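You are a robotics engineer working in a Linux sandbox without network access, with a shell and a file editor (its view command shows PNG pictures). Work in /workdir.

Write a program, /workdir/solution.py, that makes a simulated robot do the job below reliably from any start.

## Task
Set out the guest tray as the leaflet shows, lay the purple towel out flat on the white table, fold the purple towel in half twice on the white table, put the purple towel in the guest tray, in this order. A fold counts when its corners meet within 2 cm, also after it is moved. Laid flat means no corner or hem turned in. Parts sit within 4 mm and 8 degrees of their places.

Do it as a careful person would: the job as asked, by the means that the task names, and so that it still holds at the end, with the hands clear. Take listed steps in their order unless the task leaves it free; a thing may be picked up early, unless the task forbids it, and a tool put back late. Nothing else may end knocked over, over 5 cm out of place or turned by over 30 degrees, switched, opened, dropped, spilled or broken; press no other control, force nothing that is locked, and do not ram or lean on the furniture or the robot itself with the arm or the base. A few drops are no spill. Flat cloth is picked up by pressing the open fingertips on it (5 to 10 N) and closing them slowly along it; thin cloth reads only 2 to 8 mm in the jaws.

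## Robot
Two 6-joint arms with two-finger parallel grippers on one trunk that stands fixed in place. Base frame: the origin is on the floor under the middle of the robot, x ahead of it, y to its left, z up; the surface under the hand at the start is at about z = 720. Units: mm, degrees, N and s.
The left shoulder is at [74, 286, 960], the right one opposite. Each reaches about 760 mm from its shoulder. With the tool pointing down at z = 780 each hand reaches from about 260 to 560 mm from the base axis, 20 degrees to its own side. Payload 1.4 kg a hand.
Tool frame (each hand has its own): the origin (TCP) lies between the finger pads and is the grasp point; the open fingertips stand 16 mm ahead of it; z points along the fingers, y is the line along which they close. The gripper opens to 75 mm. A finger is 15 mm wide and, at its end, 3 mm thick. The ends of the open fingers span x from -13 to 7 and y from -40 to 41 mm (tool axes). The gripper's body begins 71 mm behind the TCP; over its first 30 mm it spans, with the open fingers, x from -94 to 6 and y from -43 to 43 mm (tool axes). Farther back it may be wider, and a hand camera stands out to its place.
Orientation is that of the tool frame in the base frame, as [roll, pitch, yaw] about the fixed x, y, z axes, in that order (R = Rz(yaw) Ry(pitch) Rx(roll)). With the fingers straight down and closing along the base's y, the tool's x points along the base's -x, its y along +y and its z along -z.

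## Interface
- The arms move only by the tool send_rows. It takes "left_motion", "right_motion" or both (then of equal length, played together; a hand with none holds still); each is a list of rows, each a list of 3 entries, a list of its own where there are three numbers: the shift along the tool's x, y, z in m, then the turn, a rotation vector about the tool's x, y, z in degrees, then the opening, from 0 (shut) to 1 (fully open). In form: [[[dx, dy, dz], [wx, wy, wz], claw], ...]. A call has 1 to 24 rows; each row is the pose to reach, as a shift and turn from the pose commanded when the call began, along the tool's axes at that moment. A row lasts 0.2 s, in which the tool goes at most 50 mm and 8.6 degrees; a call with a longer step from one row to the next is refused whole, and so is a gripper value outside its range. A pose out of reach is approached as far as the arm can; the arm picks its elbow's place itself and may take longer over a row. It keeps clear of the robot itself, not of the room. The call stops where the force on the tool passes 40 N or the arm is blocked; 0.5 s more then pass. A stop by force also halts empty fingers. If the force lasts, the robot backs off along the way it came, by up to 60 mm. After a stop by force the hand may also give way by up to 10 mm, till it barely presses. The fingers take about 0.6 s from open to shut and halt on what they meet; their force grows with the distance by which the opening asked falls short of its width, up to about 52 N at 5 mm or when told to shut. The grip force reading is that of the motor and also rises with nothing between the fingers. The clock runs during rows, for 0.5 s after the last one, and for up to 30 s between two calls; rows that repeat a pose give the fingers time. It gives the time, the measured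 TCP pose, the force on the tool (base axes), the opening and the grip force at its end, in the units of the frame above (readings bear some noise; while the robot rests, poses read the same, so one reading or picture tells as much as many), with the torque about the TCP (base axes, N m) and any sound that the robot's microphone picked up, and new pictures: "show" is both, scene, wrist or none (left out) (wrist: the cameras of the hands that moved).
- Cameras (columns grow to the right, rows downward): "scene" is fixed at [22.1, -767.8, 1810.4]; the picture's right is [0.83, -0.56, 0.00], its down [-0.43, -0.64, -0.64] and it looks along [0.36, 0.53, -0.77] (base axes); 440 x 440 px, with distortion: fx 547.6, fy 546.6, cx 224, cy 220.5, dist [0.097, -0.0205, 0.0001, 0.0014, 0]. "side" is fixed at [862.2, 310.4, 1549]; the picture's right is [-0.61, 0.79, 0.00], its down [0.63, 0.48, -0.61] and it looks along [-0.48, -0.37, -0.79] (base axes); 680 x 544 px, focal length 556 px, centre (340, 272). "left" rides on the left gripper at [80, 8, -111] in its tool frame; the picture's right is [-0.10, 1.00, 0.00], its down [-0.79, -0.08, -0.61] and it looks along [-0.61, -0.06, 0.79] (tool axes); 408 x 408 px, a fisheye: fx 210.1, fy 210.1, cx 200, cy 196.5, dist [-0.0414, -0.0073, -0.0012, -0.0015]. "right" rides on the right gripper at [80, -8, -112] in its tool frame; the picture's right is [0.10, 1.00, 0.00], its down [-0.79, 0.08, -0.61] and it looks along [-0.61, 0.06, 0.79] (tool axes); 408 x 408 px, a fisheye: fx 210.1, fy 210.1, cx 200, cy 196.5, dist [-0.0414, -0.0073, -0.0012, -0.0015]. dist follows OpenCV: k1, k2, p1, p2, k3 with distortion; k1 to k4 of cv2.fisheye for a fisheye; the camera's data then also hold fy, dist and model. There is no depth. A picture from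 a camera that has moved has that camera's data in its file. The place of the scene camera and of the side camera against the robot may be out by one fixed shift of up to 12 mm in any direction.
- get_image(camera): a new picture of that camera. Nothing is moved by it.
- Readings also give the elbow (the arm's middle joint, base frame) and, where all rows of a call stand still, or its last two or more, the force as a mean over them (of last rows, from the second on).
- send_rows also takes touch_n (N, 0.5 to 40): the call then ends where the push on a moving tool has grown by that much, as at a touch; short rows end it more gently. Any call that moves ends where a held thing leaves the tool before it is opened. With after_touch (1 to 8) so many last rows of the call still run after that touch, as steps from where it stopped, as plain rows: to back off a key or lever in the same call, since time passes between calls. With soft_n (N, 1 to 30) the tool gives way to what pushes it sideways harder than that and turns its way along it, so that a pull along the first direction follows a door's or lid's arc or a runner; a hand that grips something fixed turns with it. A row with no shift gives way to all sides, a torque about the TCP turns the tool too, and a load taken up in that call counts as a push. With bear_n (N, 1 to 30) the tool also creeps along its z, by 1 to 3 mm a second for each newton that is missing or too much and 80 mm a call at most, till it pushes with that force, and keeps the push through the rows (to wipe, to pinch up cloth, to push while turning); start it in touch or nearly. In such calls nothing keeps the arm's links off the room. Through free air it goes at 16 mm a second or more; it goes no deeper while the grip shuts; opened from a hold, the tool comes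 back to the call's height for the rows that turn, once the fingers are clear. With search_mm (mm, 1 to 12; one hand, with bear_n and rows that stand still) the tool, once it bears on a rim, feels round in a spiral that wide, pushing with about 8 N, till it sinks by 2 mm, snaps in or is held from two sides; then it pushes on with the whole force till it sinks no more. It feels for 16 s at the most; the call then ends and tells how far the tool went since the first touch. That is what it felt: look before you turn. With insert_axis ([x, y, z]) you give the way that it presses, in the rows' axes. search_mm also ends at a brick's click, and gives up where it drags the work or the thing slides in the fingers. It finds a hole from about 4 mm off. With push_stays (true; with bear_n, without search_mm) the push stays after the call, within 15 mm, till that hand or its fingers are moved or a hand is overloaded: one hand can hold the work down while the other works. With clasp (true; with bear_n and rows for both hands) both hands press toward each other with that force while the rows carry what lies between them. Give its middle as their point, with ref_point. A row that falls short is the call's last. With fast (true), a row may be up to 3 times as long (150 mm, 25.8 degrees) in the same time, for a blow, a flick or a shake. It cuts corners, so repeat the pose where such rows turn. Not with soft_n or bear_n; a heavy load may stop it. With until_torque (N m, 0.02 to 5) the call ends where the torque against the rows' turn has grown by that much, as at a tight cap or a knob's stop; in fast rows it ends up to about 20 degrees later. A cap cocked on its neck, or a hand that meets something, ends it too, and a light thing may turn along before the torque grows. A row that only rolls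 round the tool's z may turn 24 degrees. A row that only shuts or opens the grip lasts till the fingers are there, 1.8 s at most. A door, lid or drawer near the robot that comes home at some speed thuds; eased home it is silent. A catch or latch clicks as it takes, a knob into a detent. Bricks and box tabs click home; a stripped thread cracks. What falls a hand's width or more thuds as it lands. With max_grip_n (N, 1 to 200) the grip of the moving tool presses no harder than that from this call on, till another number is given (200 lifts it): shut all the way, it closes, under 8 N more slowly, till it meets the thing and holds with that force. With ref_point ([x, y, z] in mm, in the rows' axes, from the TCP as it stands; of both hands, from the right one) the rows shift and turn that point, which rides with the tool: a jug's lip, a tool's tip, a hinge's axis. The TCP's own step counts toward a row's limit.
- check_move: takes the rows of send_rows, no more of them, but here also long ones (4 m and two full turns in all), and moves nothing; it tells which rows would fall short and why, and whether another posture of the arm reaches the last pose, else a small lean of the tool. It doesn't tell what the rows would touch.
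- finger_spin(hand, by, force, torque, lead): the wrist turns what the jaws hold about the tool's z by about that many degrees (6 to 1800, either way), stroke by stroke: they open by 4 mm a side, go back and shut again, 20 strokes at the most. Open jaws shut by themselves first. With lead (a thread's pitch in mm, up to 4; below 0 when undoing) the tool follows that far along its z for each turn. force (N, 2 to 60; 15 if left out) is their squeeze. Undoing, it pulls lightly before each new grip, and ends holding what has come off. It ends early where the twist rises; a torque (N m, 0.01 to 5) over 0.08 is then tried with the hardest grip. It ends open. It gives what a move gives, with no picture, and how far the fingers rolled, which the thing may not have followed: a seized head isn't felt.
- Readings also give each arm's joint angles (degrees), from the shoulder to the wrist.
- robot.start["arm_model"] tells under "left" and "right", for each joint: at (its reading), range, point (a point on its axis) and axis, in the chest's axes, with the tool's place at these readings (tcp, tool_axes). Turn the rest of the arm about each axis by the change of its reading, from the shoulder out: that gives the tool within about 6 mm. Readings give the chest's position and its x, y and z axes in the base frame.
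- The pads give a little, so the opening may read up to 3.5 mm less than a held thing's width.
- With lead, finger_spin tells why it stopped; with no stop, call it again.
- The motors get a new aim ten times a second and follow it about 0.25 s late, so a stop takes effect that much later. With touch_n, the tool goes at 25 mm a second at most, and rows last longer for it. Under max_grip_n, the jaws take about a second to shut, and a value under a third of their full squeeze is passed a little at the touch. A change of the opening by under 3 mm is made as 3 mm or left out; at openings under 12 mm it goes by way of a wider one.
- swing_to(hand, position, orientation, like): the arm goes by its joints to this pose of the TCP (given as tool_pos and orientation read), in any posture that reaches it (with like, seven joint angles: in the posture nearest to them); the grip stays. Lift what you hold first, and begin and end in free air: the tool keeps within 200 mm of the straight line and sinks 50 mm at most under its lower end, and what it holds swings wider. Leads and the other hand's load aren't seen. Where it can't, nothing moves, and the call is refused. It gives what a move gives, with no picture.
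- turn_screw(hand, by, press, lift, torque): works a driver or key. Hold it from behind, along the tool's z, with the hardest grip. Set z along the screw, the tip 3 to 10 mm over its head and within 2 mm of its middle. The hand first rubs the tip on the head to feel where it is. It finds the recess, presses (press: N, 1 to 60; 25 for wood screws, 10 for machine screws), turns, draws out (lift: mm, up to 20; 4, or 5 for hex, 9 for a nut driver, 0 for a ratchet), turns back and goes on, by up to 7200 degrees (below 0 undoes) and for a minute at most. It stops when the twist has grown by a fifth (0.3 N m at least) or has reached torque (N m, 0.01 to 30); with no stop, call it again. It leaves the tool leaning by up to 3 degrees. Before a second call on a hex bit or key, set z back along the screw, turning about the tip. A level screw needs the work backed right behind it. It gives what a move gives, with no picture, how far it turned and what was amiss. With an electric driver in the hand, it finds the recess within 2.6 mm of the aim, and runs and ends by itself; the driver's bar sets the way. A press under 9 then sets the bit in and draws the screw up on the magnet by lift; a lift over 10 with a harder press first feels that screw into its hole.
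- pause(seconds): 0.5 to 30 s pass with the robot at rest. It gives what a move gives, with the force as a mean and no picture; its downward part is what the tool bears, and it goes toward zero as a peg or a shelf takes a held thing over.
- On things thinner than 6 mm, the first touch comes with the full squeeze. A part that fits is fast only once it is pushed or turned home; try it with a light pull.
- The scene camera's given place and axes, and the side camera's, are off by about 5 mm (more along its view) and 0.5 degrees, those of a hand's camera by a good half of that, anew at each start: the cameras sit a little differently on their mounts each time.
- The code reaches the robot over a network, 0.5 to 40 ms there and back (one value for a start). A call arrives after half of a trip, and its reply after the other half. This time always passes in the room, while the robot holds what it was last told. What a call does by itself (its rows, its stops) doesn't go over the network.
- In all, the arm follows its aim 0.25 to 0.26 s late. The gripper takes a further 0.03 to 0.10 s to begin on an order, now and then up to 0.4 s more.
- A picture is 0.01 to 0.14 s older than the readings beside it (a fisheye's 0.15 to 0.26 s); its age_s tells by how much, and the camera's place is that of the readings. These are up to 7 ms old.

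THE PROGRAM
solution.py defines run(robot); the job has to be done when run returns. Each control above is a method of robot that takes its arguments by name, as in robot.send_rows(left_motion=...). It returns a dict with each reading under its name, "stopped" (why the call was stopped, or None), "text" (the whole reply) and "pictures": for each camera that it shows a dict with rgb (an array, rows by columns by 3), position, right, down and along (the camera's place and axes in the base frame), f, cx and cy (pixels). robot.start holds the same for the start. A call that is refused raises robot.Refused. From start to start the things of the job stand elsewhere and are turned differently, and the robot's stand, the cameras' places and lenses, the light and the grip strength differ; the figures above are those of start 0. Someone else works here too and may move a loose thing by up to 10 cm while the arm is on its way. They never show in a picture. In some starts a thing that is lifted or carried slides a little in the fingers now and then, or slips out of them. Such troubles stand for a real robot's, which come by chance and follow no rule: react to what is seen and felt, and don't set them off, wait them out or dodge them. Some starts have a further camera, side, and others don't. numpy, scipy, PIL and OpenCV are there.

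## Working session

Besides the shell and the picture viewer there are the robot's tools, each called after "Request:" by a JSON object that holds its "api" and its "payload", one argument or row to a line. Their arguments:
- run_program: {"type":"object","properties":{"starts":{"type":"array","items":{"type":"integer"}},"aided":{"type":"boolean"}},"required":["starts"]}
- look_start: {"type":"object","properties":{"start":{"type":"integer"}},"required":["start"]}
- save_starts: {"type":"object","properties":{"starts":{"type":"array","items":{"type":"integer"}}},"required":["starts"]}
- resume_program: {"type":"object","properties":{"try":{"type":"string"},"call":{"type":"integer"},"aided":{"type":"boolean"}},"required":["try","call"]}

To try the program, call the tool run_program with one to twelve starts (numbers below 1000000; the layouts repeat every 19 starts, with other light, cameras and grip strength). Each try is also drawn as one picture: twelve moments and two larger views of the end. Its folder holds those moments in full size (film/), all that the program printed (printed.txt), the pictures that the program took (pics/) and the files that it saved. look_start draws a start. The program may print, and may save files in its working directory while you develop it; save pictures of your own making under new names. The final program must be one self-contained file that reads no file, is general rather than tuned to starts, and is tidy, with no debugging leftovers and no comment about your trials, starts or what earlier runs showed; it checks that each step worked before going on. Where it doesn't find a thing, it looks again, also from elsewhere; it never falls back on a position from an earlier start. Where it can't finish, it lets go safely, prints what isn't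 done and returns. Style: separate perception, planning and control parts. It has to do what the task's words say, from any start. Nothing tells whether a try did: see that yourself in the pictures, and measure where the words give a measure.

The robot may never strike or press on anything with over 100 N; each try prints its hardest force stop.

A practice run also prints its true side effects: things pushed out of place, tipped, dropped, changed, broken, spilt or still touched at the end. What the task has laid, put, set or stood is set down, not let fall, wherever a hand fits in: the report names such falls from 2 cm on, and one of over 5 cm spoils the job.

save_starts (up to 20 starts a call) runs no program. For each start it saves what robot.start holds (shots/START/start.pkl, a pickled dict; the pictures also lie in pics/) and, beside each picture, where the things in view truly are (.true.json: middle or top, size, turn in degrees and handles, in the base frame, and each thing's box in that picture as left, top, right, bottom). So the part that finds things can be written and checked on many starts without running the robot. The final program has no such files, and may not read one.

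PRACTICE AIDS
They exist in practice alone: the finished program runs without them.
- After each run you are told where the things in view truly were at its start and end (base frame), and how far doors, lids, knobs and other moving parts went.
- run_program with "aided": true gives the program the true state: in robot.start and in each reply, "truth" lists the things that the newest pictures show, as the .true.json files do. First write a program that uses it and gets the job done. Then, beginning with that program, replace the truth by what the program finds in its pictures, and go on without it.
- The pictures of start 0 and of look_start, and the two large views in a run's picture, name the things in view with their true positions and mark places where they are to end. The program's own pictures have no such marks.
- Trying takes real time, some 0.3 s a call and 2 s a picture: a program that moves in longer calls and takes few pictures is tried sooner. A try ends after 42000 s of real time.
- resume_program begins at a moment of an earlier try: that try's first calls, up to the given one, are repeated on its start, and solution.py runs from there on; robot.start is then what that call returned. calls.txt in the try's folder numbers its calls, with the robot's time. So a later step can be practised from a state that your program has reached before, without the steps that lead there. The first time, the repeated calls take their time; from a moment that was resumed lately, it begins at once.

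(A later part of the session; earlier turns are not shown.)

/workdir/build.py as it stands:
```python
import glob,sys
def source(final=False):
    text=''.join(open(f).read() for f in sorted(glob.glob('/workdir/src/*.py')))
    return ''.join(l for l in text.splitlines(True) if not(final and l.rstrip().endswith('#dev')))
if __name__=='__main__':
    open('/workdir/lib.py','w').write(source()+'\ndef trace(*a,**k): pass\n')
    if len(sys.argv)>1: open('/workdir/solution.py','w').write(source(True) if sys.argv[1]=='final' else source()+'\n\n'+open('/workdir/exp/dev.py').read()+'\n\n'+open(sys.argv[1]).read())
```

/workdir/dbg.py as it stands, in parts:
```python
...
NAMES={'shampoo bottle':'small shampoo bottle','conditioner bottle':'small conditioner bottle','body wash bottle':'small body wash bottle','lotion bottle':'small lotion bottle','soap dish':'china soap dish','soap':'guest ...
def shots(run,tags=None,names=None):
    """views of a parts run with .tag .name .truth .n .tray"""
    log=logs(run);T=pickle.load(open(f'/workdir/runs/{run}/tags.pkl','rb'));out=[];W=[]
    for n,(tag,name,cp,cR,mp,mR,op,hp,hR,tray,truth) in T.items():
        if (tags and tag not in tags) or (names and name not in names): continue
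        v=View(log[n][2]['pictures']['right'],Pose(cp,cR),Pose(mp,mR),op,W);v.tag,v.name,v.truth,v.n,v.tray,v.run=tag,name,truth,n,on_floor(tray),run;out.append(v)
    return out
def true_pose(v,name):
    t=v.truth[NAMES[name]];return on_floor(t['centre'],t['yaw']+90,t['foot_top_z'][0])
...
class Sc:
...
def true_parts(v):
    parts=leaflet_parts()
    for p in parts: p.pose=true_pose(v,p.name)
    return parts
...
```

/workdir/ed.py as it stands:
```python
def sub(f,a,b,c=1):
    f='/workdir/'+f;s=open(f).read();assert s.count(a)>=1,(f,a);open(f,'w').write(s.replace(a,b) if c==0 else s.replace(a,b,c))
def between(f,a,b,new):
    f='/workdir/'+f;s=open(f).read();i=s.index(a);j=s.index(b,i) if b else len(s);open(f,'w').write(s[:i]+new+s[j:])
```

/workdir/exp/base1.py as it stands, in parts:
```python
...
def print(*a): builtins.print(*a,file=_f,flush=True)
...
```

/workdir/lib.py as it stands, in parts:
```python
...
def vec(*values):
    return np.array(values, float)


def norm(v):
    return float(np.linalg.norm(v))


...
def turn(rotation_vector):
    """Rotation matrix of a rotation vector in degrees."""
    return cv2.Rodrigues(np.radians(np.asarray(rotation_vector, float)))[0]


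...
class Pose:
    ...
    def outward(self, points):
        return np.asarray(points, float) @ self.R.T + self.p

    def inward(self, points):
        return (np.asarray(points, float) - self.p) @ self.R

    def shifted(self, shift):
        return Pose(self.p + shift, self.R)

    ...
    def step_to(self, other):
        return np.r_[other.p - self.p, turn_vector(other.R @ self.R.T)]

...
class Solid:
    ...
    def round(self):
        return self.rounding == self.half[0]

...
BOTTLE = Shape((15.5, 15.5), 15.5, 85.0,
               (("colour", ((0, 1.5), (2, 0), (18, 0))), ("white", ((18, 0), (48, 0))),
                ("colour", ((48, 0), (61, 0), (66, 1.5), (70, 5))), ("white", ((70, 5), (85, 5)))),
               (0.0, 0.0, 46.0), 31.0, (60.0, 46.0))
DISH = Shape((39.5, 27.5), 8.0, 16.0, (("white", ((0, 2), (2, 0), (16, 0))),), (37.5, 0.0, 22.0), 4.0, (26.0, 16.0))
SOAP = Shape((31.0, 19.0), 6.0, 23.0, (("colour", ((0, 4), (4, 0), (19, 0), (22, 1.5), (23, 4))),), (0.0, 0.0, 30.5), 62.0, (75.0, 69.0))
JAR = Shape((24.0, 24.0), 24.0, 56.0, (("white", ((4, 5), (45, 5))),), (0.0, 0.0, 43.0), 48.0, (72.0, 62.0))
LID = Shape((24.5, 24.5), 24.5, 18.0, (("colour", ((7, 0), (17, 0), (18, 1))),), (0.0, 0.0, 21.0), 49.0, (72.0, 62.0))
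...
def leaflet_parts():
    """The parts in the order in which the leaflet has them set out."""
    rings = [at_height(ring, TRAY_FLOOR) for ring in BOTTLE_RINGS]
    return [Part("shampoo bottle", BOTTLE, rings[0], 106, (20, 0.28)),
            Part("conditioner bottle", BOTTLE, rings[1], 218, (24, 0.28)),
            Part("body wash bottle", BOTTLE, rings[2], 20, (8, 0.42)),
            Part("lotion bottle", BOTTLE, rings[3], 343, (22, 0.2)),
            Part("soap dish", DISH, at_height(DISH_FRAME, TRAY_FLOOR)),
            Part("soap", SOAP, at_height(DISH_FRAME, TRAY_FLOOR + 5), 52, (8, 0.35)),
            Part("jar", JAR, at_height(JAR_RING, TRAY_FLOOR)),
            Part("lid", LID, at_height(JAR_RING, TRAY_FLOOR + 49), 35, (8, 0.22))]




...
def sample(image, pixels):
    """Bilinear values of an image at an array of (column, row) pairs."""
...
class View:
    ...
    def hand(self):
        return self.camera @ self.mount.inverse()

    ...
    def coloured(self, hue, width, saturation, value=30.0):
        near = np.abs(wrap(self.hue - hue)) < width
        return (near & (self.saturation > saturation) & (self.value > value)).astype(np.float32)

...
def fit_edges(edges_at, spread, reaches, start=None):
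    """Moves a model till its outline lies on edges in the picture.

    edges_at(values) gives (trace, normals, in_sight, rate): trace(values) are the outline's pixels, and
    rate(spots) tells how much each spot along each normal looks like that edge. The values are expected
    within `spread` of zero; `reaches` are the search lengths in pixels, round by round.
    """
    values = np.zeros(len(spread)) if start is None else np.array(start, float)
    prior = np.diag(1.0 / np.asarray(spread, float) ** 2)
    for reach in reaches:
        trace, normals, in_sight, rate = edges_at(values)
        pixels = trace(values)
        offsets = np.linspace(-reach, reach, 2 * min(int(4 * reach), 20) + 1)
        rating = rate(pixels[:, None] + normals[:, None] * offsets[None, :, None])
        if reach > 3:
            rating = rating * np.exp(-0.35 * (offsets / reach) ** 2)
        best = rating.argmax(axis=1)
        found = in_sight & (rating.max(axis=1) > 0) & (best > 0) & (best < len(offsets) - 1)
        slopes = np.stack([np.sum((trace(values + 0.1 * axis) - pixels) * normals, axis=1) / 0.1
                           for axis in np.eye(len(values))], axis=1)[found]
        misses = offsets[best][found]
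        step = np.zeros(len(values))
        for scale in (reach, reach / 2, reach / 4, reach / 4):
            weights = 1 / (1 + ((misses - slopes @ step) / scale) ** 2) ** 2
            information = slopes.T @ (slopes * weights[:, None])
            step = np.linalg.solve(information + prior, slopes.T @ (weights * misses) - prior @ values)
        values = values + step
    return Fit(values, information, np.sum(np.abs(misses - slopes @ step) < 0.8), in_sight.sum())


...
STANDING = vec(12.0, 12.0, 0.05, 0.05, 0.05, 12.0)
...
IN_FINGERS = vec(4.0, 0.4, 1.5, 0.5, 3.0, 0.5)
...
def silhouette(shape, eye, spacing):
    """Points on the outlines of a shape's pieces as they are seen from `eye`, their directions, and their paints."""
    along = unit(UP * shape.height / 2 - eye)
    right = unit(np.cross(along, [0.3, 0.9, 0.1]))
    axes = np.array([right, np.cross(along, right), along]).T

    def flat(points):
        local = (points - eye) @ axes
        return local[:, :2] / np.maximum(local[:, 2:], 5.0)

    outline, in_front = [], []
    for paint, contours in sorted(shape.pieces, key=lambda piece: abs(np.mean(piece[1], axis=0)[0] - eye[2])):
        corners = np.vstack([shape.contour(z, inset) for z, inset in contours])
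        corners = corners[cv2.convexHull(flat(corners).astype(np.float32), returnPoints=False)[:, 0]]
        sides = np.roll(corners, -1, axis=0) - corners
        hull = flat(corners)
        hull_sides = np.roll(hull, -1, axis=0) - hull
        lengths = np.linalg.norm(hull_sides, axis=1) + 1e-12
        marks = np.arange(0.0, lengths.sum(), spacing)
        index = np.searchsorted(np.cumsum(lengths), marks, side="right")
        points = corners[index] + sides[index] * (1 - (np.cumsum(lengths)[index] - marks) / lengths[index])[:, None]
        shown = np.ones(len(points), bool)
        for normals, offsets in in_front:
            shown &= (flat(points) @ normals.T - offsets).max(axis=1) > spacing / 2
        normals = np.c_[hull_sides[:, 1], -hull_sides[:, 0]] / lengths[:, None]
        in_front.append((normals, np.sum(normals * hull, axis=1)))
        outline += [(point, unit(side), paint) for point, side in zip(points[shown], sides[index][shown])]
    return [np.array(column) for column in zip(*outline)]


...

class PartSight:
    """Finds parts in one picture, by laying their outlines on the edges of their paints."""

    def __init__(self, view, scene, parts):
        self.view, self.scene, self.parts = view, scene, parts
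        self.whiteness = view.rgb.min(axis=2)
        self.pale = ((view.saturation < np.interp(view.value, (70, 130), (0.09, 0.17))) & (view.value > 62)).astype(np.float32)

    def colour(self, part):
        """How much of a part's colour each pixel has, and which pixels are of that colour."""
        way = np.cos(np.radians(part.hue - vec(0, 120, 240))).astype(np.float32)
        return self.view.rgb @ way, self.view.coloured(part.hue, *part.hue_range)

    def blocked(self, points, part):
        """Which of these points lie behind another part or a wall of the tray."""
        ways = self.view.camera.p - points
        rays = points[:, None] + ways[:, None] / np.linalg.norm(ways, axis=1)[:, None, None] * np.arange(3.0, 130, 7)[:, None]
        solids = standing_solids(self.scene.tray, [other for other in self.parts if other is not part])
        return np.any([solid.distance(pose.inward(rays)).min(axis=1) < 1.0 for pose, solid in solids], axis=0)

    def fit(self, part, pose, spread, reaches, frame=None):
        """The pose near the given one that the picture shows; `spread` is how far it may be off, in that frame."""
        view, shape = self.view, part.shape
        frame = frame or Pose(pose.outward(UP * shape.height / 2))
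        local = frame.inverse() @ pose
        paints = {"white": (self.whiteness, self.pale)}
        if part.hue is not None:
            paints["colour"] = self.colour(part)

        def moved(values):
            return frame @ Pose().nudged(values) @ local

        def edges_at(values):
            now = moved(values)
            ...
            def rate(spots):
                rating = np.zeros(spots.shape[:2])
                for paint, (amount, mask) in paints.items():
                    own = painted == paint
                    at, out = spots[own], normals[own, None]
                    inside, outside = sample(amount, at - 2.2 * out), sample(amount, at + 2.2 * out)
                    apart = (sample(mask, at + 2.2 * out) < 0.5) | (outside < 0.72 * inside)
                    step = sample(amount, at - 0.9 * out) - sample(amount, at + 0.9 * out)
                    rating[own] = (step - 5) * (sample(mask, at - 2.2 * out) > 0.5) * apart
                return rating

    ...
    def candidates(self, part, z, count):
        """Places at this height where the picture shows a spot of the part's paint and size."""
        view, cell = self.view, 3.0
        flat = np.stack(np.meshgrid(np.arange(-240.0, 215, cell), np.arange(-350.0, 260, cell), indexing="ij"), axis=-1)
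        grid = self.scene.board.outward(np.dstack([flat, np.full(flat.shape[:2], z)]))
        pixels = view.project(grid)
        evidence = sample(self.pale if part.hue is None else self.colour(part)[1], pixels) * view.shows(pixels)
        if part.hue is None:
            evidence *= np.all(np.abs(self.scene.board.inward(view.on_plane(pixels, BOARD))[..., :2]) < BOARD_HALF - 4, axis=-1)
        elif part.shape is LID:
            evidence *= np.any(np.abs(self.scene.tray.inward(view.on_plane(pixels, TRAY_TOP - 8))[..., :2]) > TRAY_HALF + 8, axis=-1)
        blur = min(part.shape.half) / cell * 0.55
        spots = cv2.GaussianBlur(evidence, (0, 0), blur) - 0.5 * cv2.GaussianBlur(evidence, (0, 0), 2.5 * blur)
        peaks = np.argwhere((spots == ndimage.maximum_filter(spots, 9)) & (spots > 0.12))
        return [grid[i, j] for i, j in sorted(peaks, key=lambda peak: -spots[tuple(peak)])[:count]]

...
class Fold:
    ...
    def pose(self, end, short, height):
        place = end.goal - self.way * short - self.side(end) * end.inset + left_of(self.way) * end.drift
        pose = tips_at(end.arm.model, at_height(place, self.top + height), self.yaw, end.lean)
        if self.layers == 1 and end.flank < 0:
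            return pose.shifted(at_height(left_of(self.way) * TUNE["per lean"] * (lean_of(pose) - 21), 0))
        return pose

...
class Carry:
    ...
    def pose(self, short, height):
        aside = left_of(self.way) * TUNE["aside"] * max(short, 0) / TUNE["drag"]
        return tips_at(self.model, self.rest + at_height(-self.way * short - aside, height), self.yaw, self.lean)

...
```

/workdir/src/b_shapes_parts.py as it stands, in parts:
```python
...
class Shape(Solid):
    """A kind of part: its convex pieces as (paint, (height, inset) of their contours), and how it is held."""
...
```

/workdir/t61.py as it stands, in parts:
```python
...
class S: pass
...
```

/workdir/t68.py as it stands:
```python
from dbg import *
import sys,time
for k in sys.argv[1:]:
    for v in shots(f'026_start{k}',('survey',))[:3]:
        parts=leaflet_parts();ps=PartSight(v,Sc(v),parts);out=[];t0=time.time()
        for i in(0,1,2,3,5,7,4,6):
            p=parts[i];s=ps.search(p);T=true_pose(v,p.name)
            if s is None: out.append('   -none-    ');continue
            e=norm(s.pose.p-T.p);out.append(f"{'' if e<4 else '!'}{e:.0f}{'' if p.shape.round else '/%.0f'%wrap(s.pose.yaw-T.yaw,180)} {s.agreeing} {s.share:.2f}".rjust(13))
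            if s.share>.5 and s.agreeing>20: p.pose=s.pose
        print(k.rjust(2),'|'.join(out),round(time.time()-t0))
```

View /workdir/tmp/a.png

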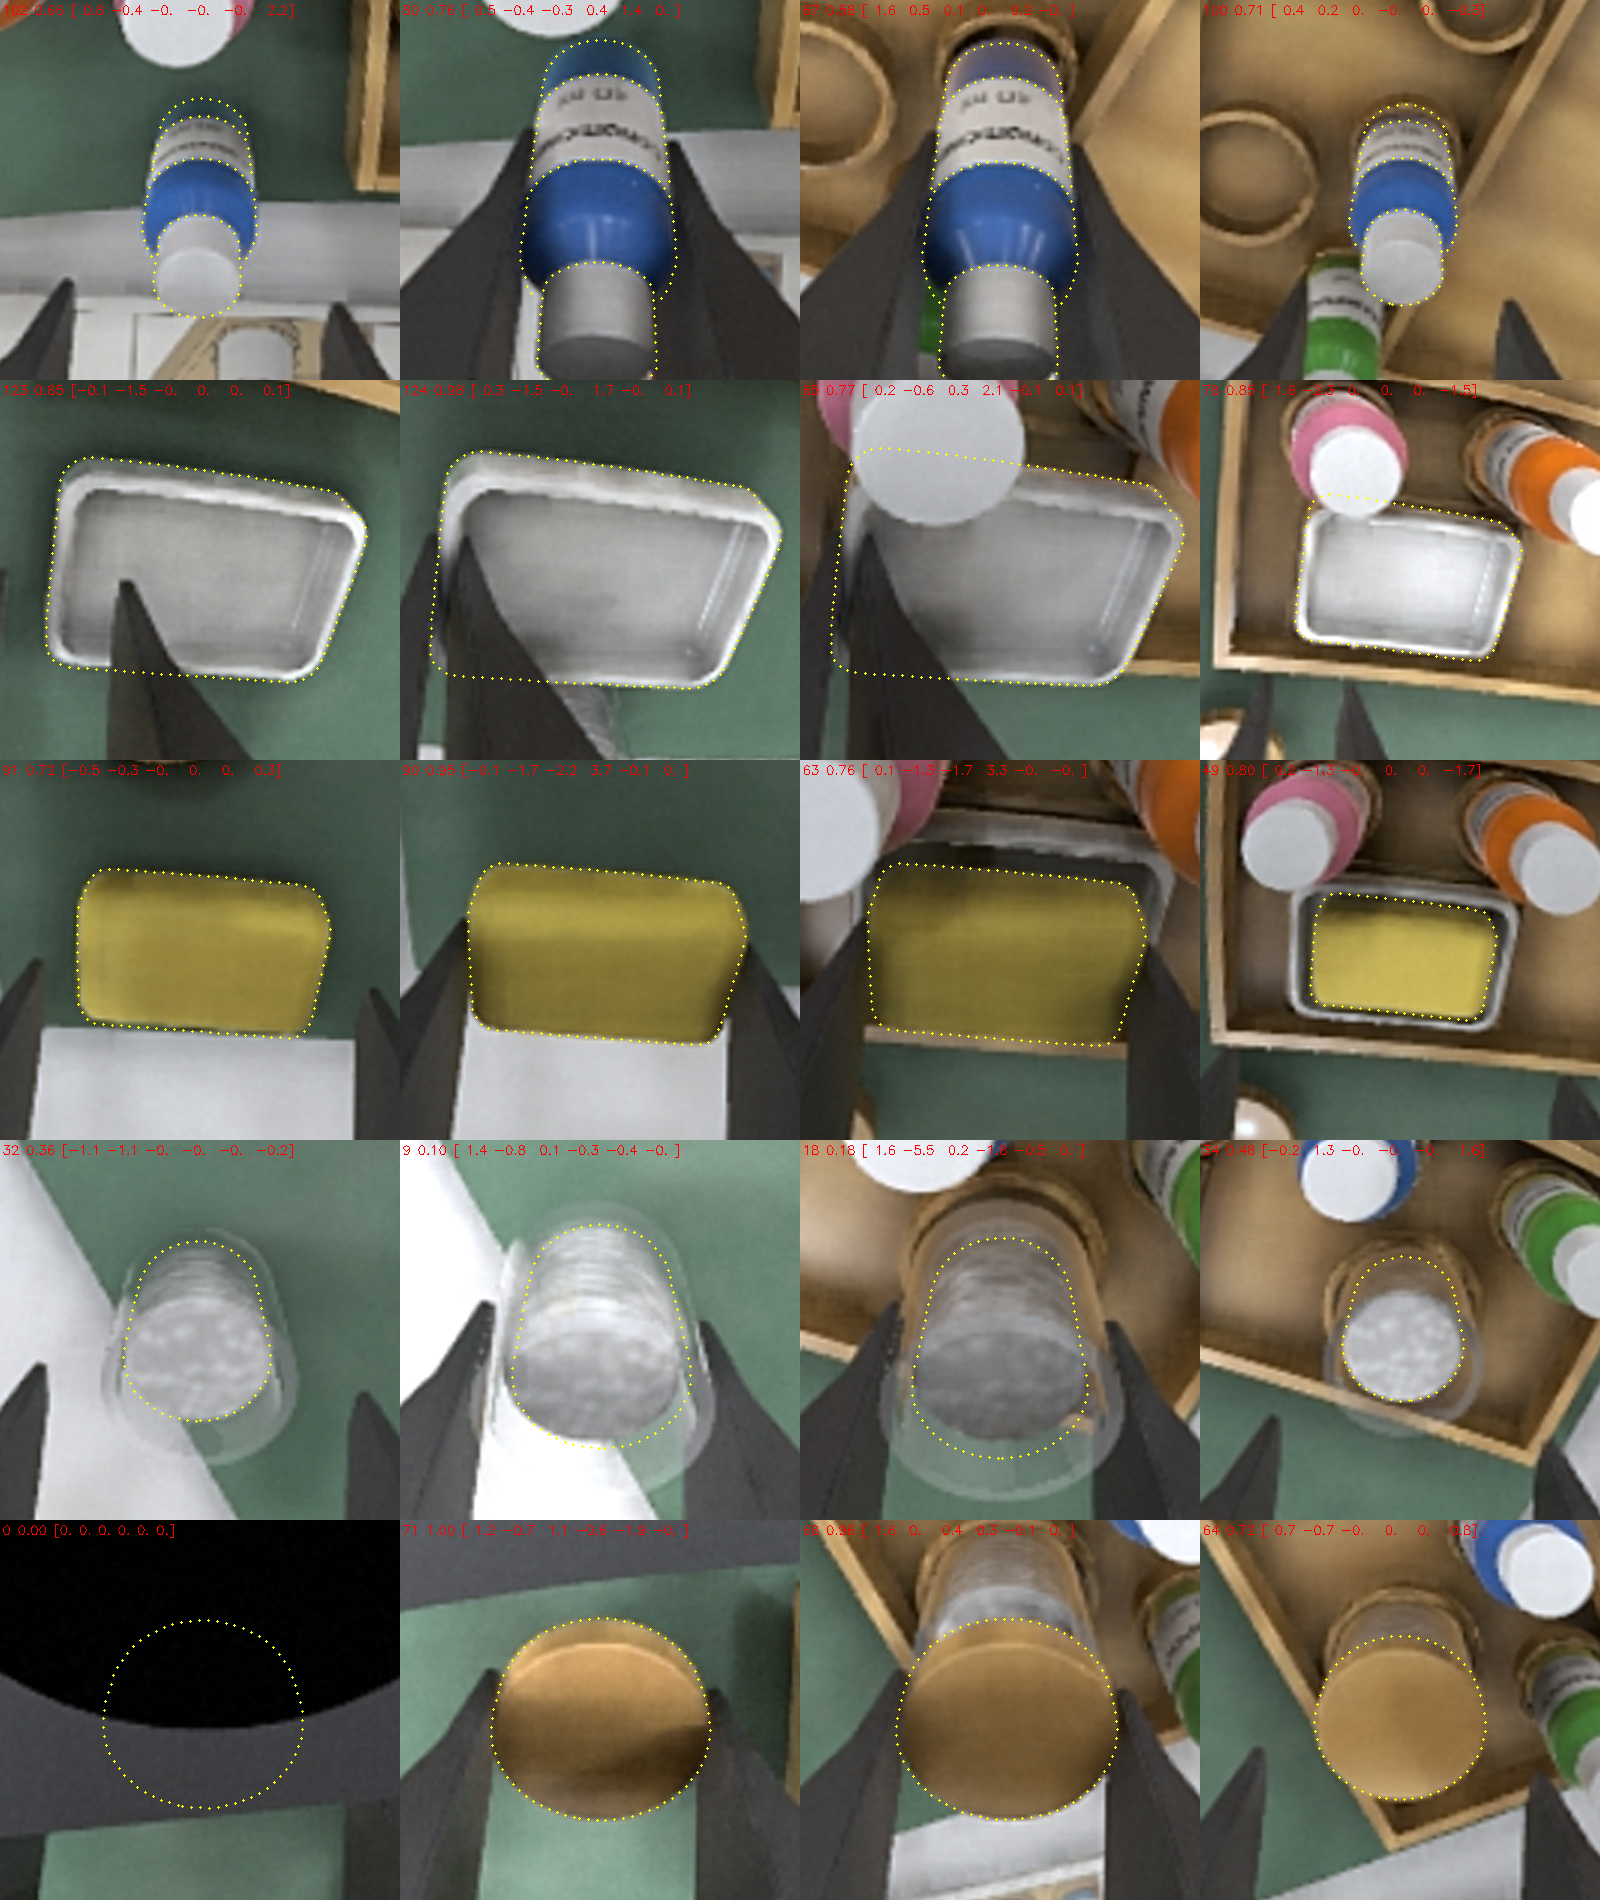

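```bash
cd /workdir && python - <<'E'
from ed import *
f='src/e_parts.py'
sub(f,'''        in_front.append((normals, np.sum(normals * hull, axis=1)))
''','''        if paint != "glass":
            in_front.append((normals, np.sum(normals * hull, axis=1)))
''')
sub(f,'''        for normals, offsets in in_front:
''','''        for normals, offsets in in_front if paint != "glass" else ():
''')
between(f,'        paints = {"white"','        def moved','''        paints = {paint: self.paint(paint, part) for paint, _ in shape.pieces}

''')
between(f,'    def colour(self, part):','    def blocked','''    def paint(self, paint, part):
        """How much of a paint each pixel has, which pixels are of it, and which may be next to it."""
        if paint == "colour":
            mask = self.view.coloured(part.hue, *part.hue_range)
            return self.view.rgb @ np.cos(np.radians(part.hue - vec(0, 120, 240))).astype(np.float32), mask, 1 - mask
        if paint == "white":
            return self.whiteness, self.pale, 1 - self.pale
        milkiness = 0.4 * cv2.GaussianBlur(self.whiteness, (0, 0), 0.8) - 250 * self.view.saturation
        return milkiness, self.pale if paint == "pads" else (self.view.saturation > 0.07).astype(np.float32), self.pale * 0 + 1

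''')
sub(f,'for paint, (amount, mask) in paints.items():','for paint, (amount, mask, beside) in paints.items():')
sub(f,'(sample(mask, at + 2.2 * out) < 0.5)','(sample(beside, at + 2.2 * out) > 0.5)')
sub(f,'self.colour(part)[1]','self.paint("colour", part)[1]')
sub('src/b_shapes_parts.py','(("white", ((4, 5), (45, 5))),)','(("pads", ((4, 5), (45, 5))), ("glass", ((0, 0), (56, 0))))')
E
python build.py; python t68.py 0 1 3 7 8 9 11 14 15 17 | cut -d'|' -f8 | paste - - -
cat > t70.py <<'E'
from dbg import *
import lib,sys,dataclasses
src=open('lib.py').read().replace('np.sum(np.abs(misses - slopes @ step) < 0.8)','1000*np.sum(np.exp(-((misses - slopes @ step)/0.5)**2))');G={};exec(src,G)
def shapes(name,x):
    if name=='lotion bottle' or 'bottle' in name: return dataclasses.replace(BOTTLE,pieces=(("colour",((0,x[0]),(2,x[1]),(x[2],x[1]))),("white",((x[2],x[1]),(x[3],x[1]))),("colour",((x[3],x[1]),(x[4],x[1]),(66,x[5]),(x[6],x[7]))),("white",((x[6],x[7]),(x[8],x[7])))))
    if name=='soap dish': return dataclasses.replace(DISH,half=(x[0],x[1]),rounding=x[2],pieces=(("white",((0,x[3]),(2,x[4]),(x[5],0))),))
    if name=='soap': return dataclasses.replace(SOAP,half=(x[0],x[1]),rounding=x[2],pieces=(("colour",((0,x[3]),(x[3]*.3,x[3]*.3),(x[3],0),(x[4]-x[3],0),(x[4]-x[3]*.3,x[3]*.3),(x[4],x[3]))),))
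    if name=='jar': return dataclasses.replace(JAR,pieces=(("pads",((x[0],x[1]),(x[2],x[1]))),("glass",((x[3],x[4]),(x[5],x[4])))))
    if name=='lid': return dataclasses.replace(LID,pieces=(("colour",((x[0],x[1]),(x[2]-1,x[1]),(x[2],x[1]+1))),))
X={'conditioner bottle':[1.5,0,18,48,61,1.5,70,5,85],'soap dish':[39.5,27.5,8,2,0,16],'soap':[31,19,6,4,23],'jar':[4,5,45,0,0,56],'lid':[7,0,18]}
V=sum([shots(f'026_start{k}',('near','at','lifted','above')) for k in(0,1,3,11,17,8,9)],[])
for name in sys.argv[1:]:
    x=np.array(X[name],float);D=[]
    for v in V:
        if v.name==name and v.truth[NAMES[name]]['tilt']<2 and norm(true_pose(v,name).p-v.hand.p)<140:
            parts=true_parts(v);ps=G['PartSight'](v,Sc(v),parts);ps.blocked=lambda pts,p:np.zeros(len(pts),bool);p=[p for p in parts if p.name==name][0]
            p.pose=ps.fit(p,p.pose,vec(3,3,.4,.3,.3,3),(4,3,2)).pose;D.append((ps,p))
    D=D[::max(1,len(D)//18)]
    def score(x):
        t=0
        for ps,p in D: p.shape=shapes(name,x);t+=ps.fit(p,p.pose,vec(3,3,.3,.3,.3,3),(2,)).agreeing
        return t/1000/len(D)
    best=score(x);b0=best
    for h in(1,1,.5,.25):
        for i in range(len(x)):
            for sg in(1,-1):
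                while True:
                    y=x.copy();y[i]+=sg*h;s=score(y)
                    if s>best+.02: best,x=s,y
                    else: break
    print(name,len(D),round(b0,1),round(best,1),x.tolist(),flush=True)
E
python t70.py 'conditioner bottle' lid & python t70.py 'soap dish' soap jar; wait
```

```text
    1 59 0.54 1	   !6 32 0.28 1	   !6 41 0.37 1
    1 61 0.55 1	  !80 20 0.28 1	   !5 40 0.36 1
    1 50 0.45 1	    2 34 0.30 1	    2 47 0.41 1
   !6 35 0.31 1	   !6 38 0.34 1	 !129 22 0.34 1
    1 56 0.50 1	 !122 23 0.31 1	    1 52 0.46 1
    1 65 0.59 1	   !90 4 0.06 1	   !5 42 0.37 1
    0 58 0.51 1	    1 62 0.55 1	    1 48 0.42 1
    1 67 0.60 1	   !7 35 0.32 1	    1 39 0.35 1
    1 65 0.60 1	  !83 13 0.26 1	    1 44 0.39 1
    1 61 0.56 1	 !120 27 0.36 1	    3 40 0.35 1
soap dish 28 80.4 92.6 [39.75, 27.5, 9.0, 2.0, 1.0, 16.0]
soap 16 56.7 70.5 [31.25, 18.5, 6.75, 4.5, 23.0]
jar 28 44.6 60.8 [3.0, 5.0, 43.0, -0.5, -0.25, 57.0]
conditioner bottle 26 63.2 73.5 [0.5, 0.0, 18.5, 49.0, 59.0, 1.25, 70.0, 5.0, 84.75]
lid 24 51.1 54.2 [5.75, 0.0, 18.0]
```

```bash
cd /workdir && python - <<'E'
from ed import *
f='src/b_shapes_parts.py'
between(f,'BOTTLE = Shape(','@dataclass(eq=False)','''BOTTLE = Shape((15.5, 15.5), 15.5, 85.0,
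               (("colour", ((0, 0.5), (2, 0), (18.5, 0))), ("white", ((18.5, 0), (49, 0))),
                ("colour", ((49, 0), (59, 0), (66, 1.3), (70, 5))), ("white", ((70, 5), (85, 5)))),
               (0.0, 0.0, 46.0), 31.0, (60.0, 46.0))
DISH = Shape((39.7, 27.5), 9.0, 16.0, (("white", ((0, 2), (2, 1), (16, 0))),), (37.5, 0.0, 22.0), 4.0, (26.0, 16.0))
SOAP = Shape((31.2, 18.6), 6.7, 23.0, (("colour", ((0, 4.5), (1.3, 1.3), (4.5, 0), (18.5, 0), (21.7, 1.3), (23, 4.5))),),
             (0.0, 0.0, 30.5), 62.0, (75.0, 69.0))
JAR = Shape((24.2, 24.2), 24.2, 56.5, (("pads", ((3, 5.2), (43, 5.2))), ("glass", ((0, 0), (56.5, 0)))),
            (0.0, 0.0, 43.0), 48.0, (72.0, 62.0))
LID = Shape((24.5, 24.5), 24.5, 18.0, (("colour", ((6, 0), (17, 0), (18, 1))),), (0.0, 0.0, 21.0), 49.0, (72.0, 62.0))


''')
E
python build.py; python t68.py 0 1 3 7 8 9 11 14 15 17 | cut -d'|' -f8 | paste - - -
cat > t71.py <<'E'
from dbg import *
import sys
rng=np.random.default_rng(0);S={}
for k in(0,1,3,7,8,9,11,14,15,17):
    for v in shots(f'026_start{k}',('above','near','at','lifted','hover','left')):
        parts=true_parts(v);p=[p for p in parts if p.name==v.name][0];t=v.truth[NAMES[v.name]]
        if t['tilt']>1 or norm(p.pose.p-v.hand.p)>140: continue
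        held=v.tag in('lifted','hover');T=p.pose
        if held and norm(v.hand.inward(T.outward(p.shape.grip))[[0,2]])>15 and p.shape is not DISH: continue
        ps=PartSight(v,Sc(v),parts);off=v.hand.R[:,0]*rng.normal()*1.5 if held else np.r_[rng.normal(size=2)*2.5,0]
        s=ps.fit(p,T.shifted(off),IN_FINGERS if held else STANDING,(8,5,3,2,2),v.hand if held else None)
        e=T.step_to(s.pose);R=turn([0,0,v.hand.yaw]).T
        S.setdefault((v.name.split()[-1],v.tag),[]).append([*(R@e[:3]),(R@e[3:])[1],0 if p.shape.round else e[5],s.agreeing,s.share*100])
for k,a in sorted(S.items()): a=np.array(a);print(k,len(a),'med',np.median(a,0),'sd',a.std(0)[:5],'min share',a[:,6].min().round(),'max err',np.abs(a[:,:2]).max().round(1))
E
python t71.py
```

```text
    1 64 0.58 1	   !6 32 0.28 1	    3 37 0.33 1
    1 64 0.58 1	  !81 21 0.30 1	   !5 36 0.32 1
    1 58 0.53 1	    2 40 0.35 1	    2 46 0.40 1
 !144 18 0.29 1	   !6 36 0.32 1	 !129 18 0.27 1
    1 61 0.55 1	 !121 24 0.32 1	    2 45 0.39 1
    1 69 0.63 1	    2 32 0.28 1	   !6 38 0.33 1
    1 61 0.54 1	    0 63 0.55 1	    1 49 0.43 1
    1 70 0.63 1	   !7 36 0.33 1	    2 39 0.35 1
    1 67 0.61 1	  !102 2 0.03 1	    2 47 0.42 1
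    1 66 0.61 1	 !120 32 0.42 1	   !4 42 0.38 1
('bottle', 'above') 40 med [-0.3  0.3  0.   0.   0.  94.5 73.1] sd [0.9 0.7 0.  0.  0. ] min share 50.0 max err 2.8
('bottle', 'at') 40 med [ -0.5   0.4  -0.    0.    0.  125.5  63.9] sd [1.1 0.4 0.  0.  0. ] min share 47.0 max err 3.2
('bottle', 'hover') 86 med [-1.  -0.   0.2  0.3  0.  72.  62.7] sd [0.7 0.3 0.4 0.5 0. ] min share 31.0 max err 2.5
('bottle', 'left') 29 med [ -0.1  -0.1   0.   -0.    0.  102.   75. ] sd [0.6 0.7 0.  0.  0. ] min share 65.0 max err 1.6
('bottle', 'lifted') 34 med [-0.2  0.3  0.2 -0.3  0.  82.  73.9] sd [0.9 0.5 0.5 0.6 0. ] min share 54.0 max err 2.2
('bottle', 'near') 40 med [ -0.3   0.4   0.    0.    0.  106.   72.5] sd [0.9 0.6 0.  0.  0. ] min share 51.0 max err 2.9
('dish', 'above') 9 med [-1.  -0.1 -0.   0.   0.1 85.  79.8] sd [0.6 1.1 0.  0.  0.2] min share 73.0 max err 2.5
('dish', 'at') 9 med [ -0.6   0.2   0.    0.    0.  135.   93. ] sd [1.9 0.9 0.  0.  0.3] min share 59.0 max err 5.6
('dish', 'hover') 15 med [-0.8  0.1 -0.5 -0.5  0.  67.  85.5] sd [1.5 0.3 1.4 3.4 0.1] min share 58.0 max err 4.7
('dish', 'left') 3 med [-0.5  0.6 -0.  -0.   0.3 77.  83.7] sd [0.3 0.7 0.  0.  0.2] min share 78.0 max err 2.0
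('dish', 'lifted') 9 med [ -0.3   0.1   0.4  -0.    0.1 117.   95.9] sd [0.8 0.4 0.8 1.2 0.2] min share 88.0 max err 1.7
('dish', 'near') 9 med [ -0.4   0.2  -0.    0.    0.  138.   97.9] sd [2.  1.1 0.  0.  0.2] min share 62.0 max err 4.8
('jar', 'above') 8 med [-0.1  0.7 -0.   0.   0.  86.  56.2] sd [2.8 0.7 0.  0.  0. ] min share 23.0 max err 7.7
('jar', 'at') 8 med [ -0.    1.4   0.   -0.    0.  115.   50.1] sd [1.1 0.9 0.  0.  0. ] min share 38.0 max err 2.1
('jar', 'hover') 12 med [-0.5  0.2 -0.3 -0.4  0.  95.  58.1] sd [0.9 0.8 0.5 0.8 0. ] min share 48.0 max err 2.1
('jar', 'left') 6 med [ -0.6  -0.1   0.    0.    0.  106.5  65.5] sd [0.3 1.  0.  0.  0. ] min share 58.0 max err 2.0
('jar', 'lifted') 6 med [-0.1  0.6 -0.5  0.6  0.  66.5 37. ] sd [1.2 0.5 0.9 0.9 0. ] min share 22.0 max err 2.4
('jar', 'near') 7 med [  0.    0.8   0.   -0.    0.  120.   58.5] sd [1.3 0.6 0.  0.  0. ] min share 39.0 max err 2.2
('lid', 'above') 6 med [ -0.7   0.5  -0.   -0.    0.   67.5 100. ] sd [1.2 0.7 0.  0.  0. ] min share 85.0 max err 3.0
('lid', 'at') 6 med [ 0.2 -0.   0.   0.   0.  98.  91.7] sd [1.6 1.1 0.  0.  0. ] min share 0.0 max err 3.5
('lid', 'hover') 15 med [-0.5 -0.4 -0.1 -0.5  0.  64.  91.2] sd [1.  0.3 0.3 0.6 0. ] min share 67.0 max err 2.6
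('lid', 'left') 6 med [-0.6  0.4 -0.  -0.   0.  61.5 69.9] sd [0.9 0.5 0.  0.  0. ] min share 58.0 max err 1.6
('lid', 'lifted') 6 med [-0.4  0.2  0.1  0.6  0.  66.5 94.3] sd [0.9 0.4 0.5 0.7 0. ] min share 88.0 max err 1.8
('lid', 'near') 6 med [-0.2 -0.1  0.   0.   0.  94.  95. ] sd [0.9 1.1 0.  0.  0. ] min share 0.0 max err 1.8
('soap', 'above') 5 med [ -2.2   1.5  -0.    0.   -0.4  83.  100. ] sd [2.  0.5 0.  0.  0.2] min share 98.0 max err 3.1
('soap', 'at') 5 med [ -1.5   0.2  -0.   -0.    0.1 121.   91. ] sd [0.8 0.8 0.  0.  0.1] min share 86.0 max err 2.8
('soap', 'hover') 8 med [-0.5 -0.  -1.1  0.1 -0.  61.5 74.1] sd [0.3 0.1 1.1 0.3 0.1] min share 62.0 max err 1.1
('soap', 'left') 1 med [ 0.4 -0.8 -0.  -0.  -0.4 42.  95.5] sd [0. 0. 0. 0. 0.] min share 95.0 max err 0.8
('soap', 'lifted') 4 med [-1.6  0.2 -0.9 -0.5  0.1 83.  95.6] sd [1.1 0.2 1.4 0.3 0.1] min share 86.0 max err 1.9
('soap', 'near') 5 med [ -1.2   0.5  -0.   -0.    0.2 118.   97.6] sd [1.3 0.6 0.  0.  0.1] min share 96.0 max err 3.0
```

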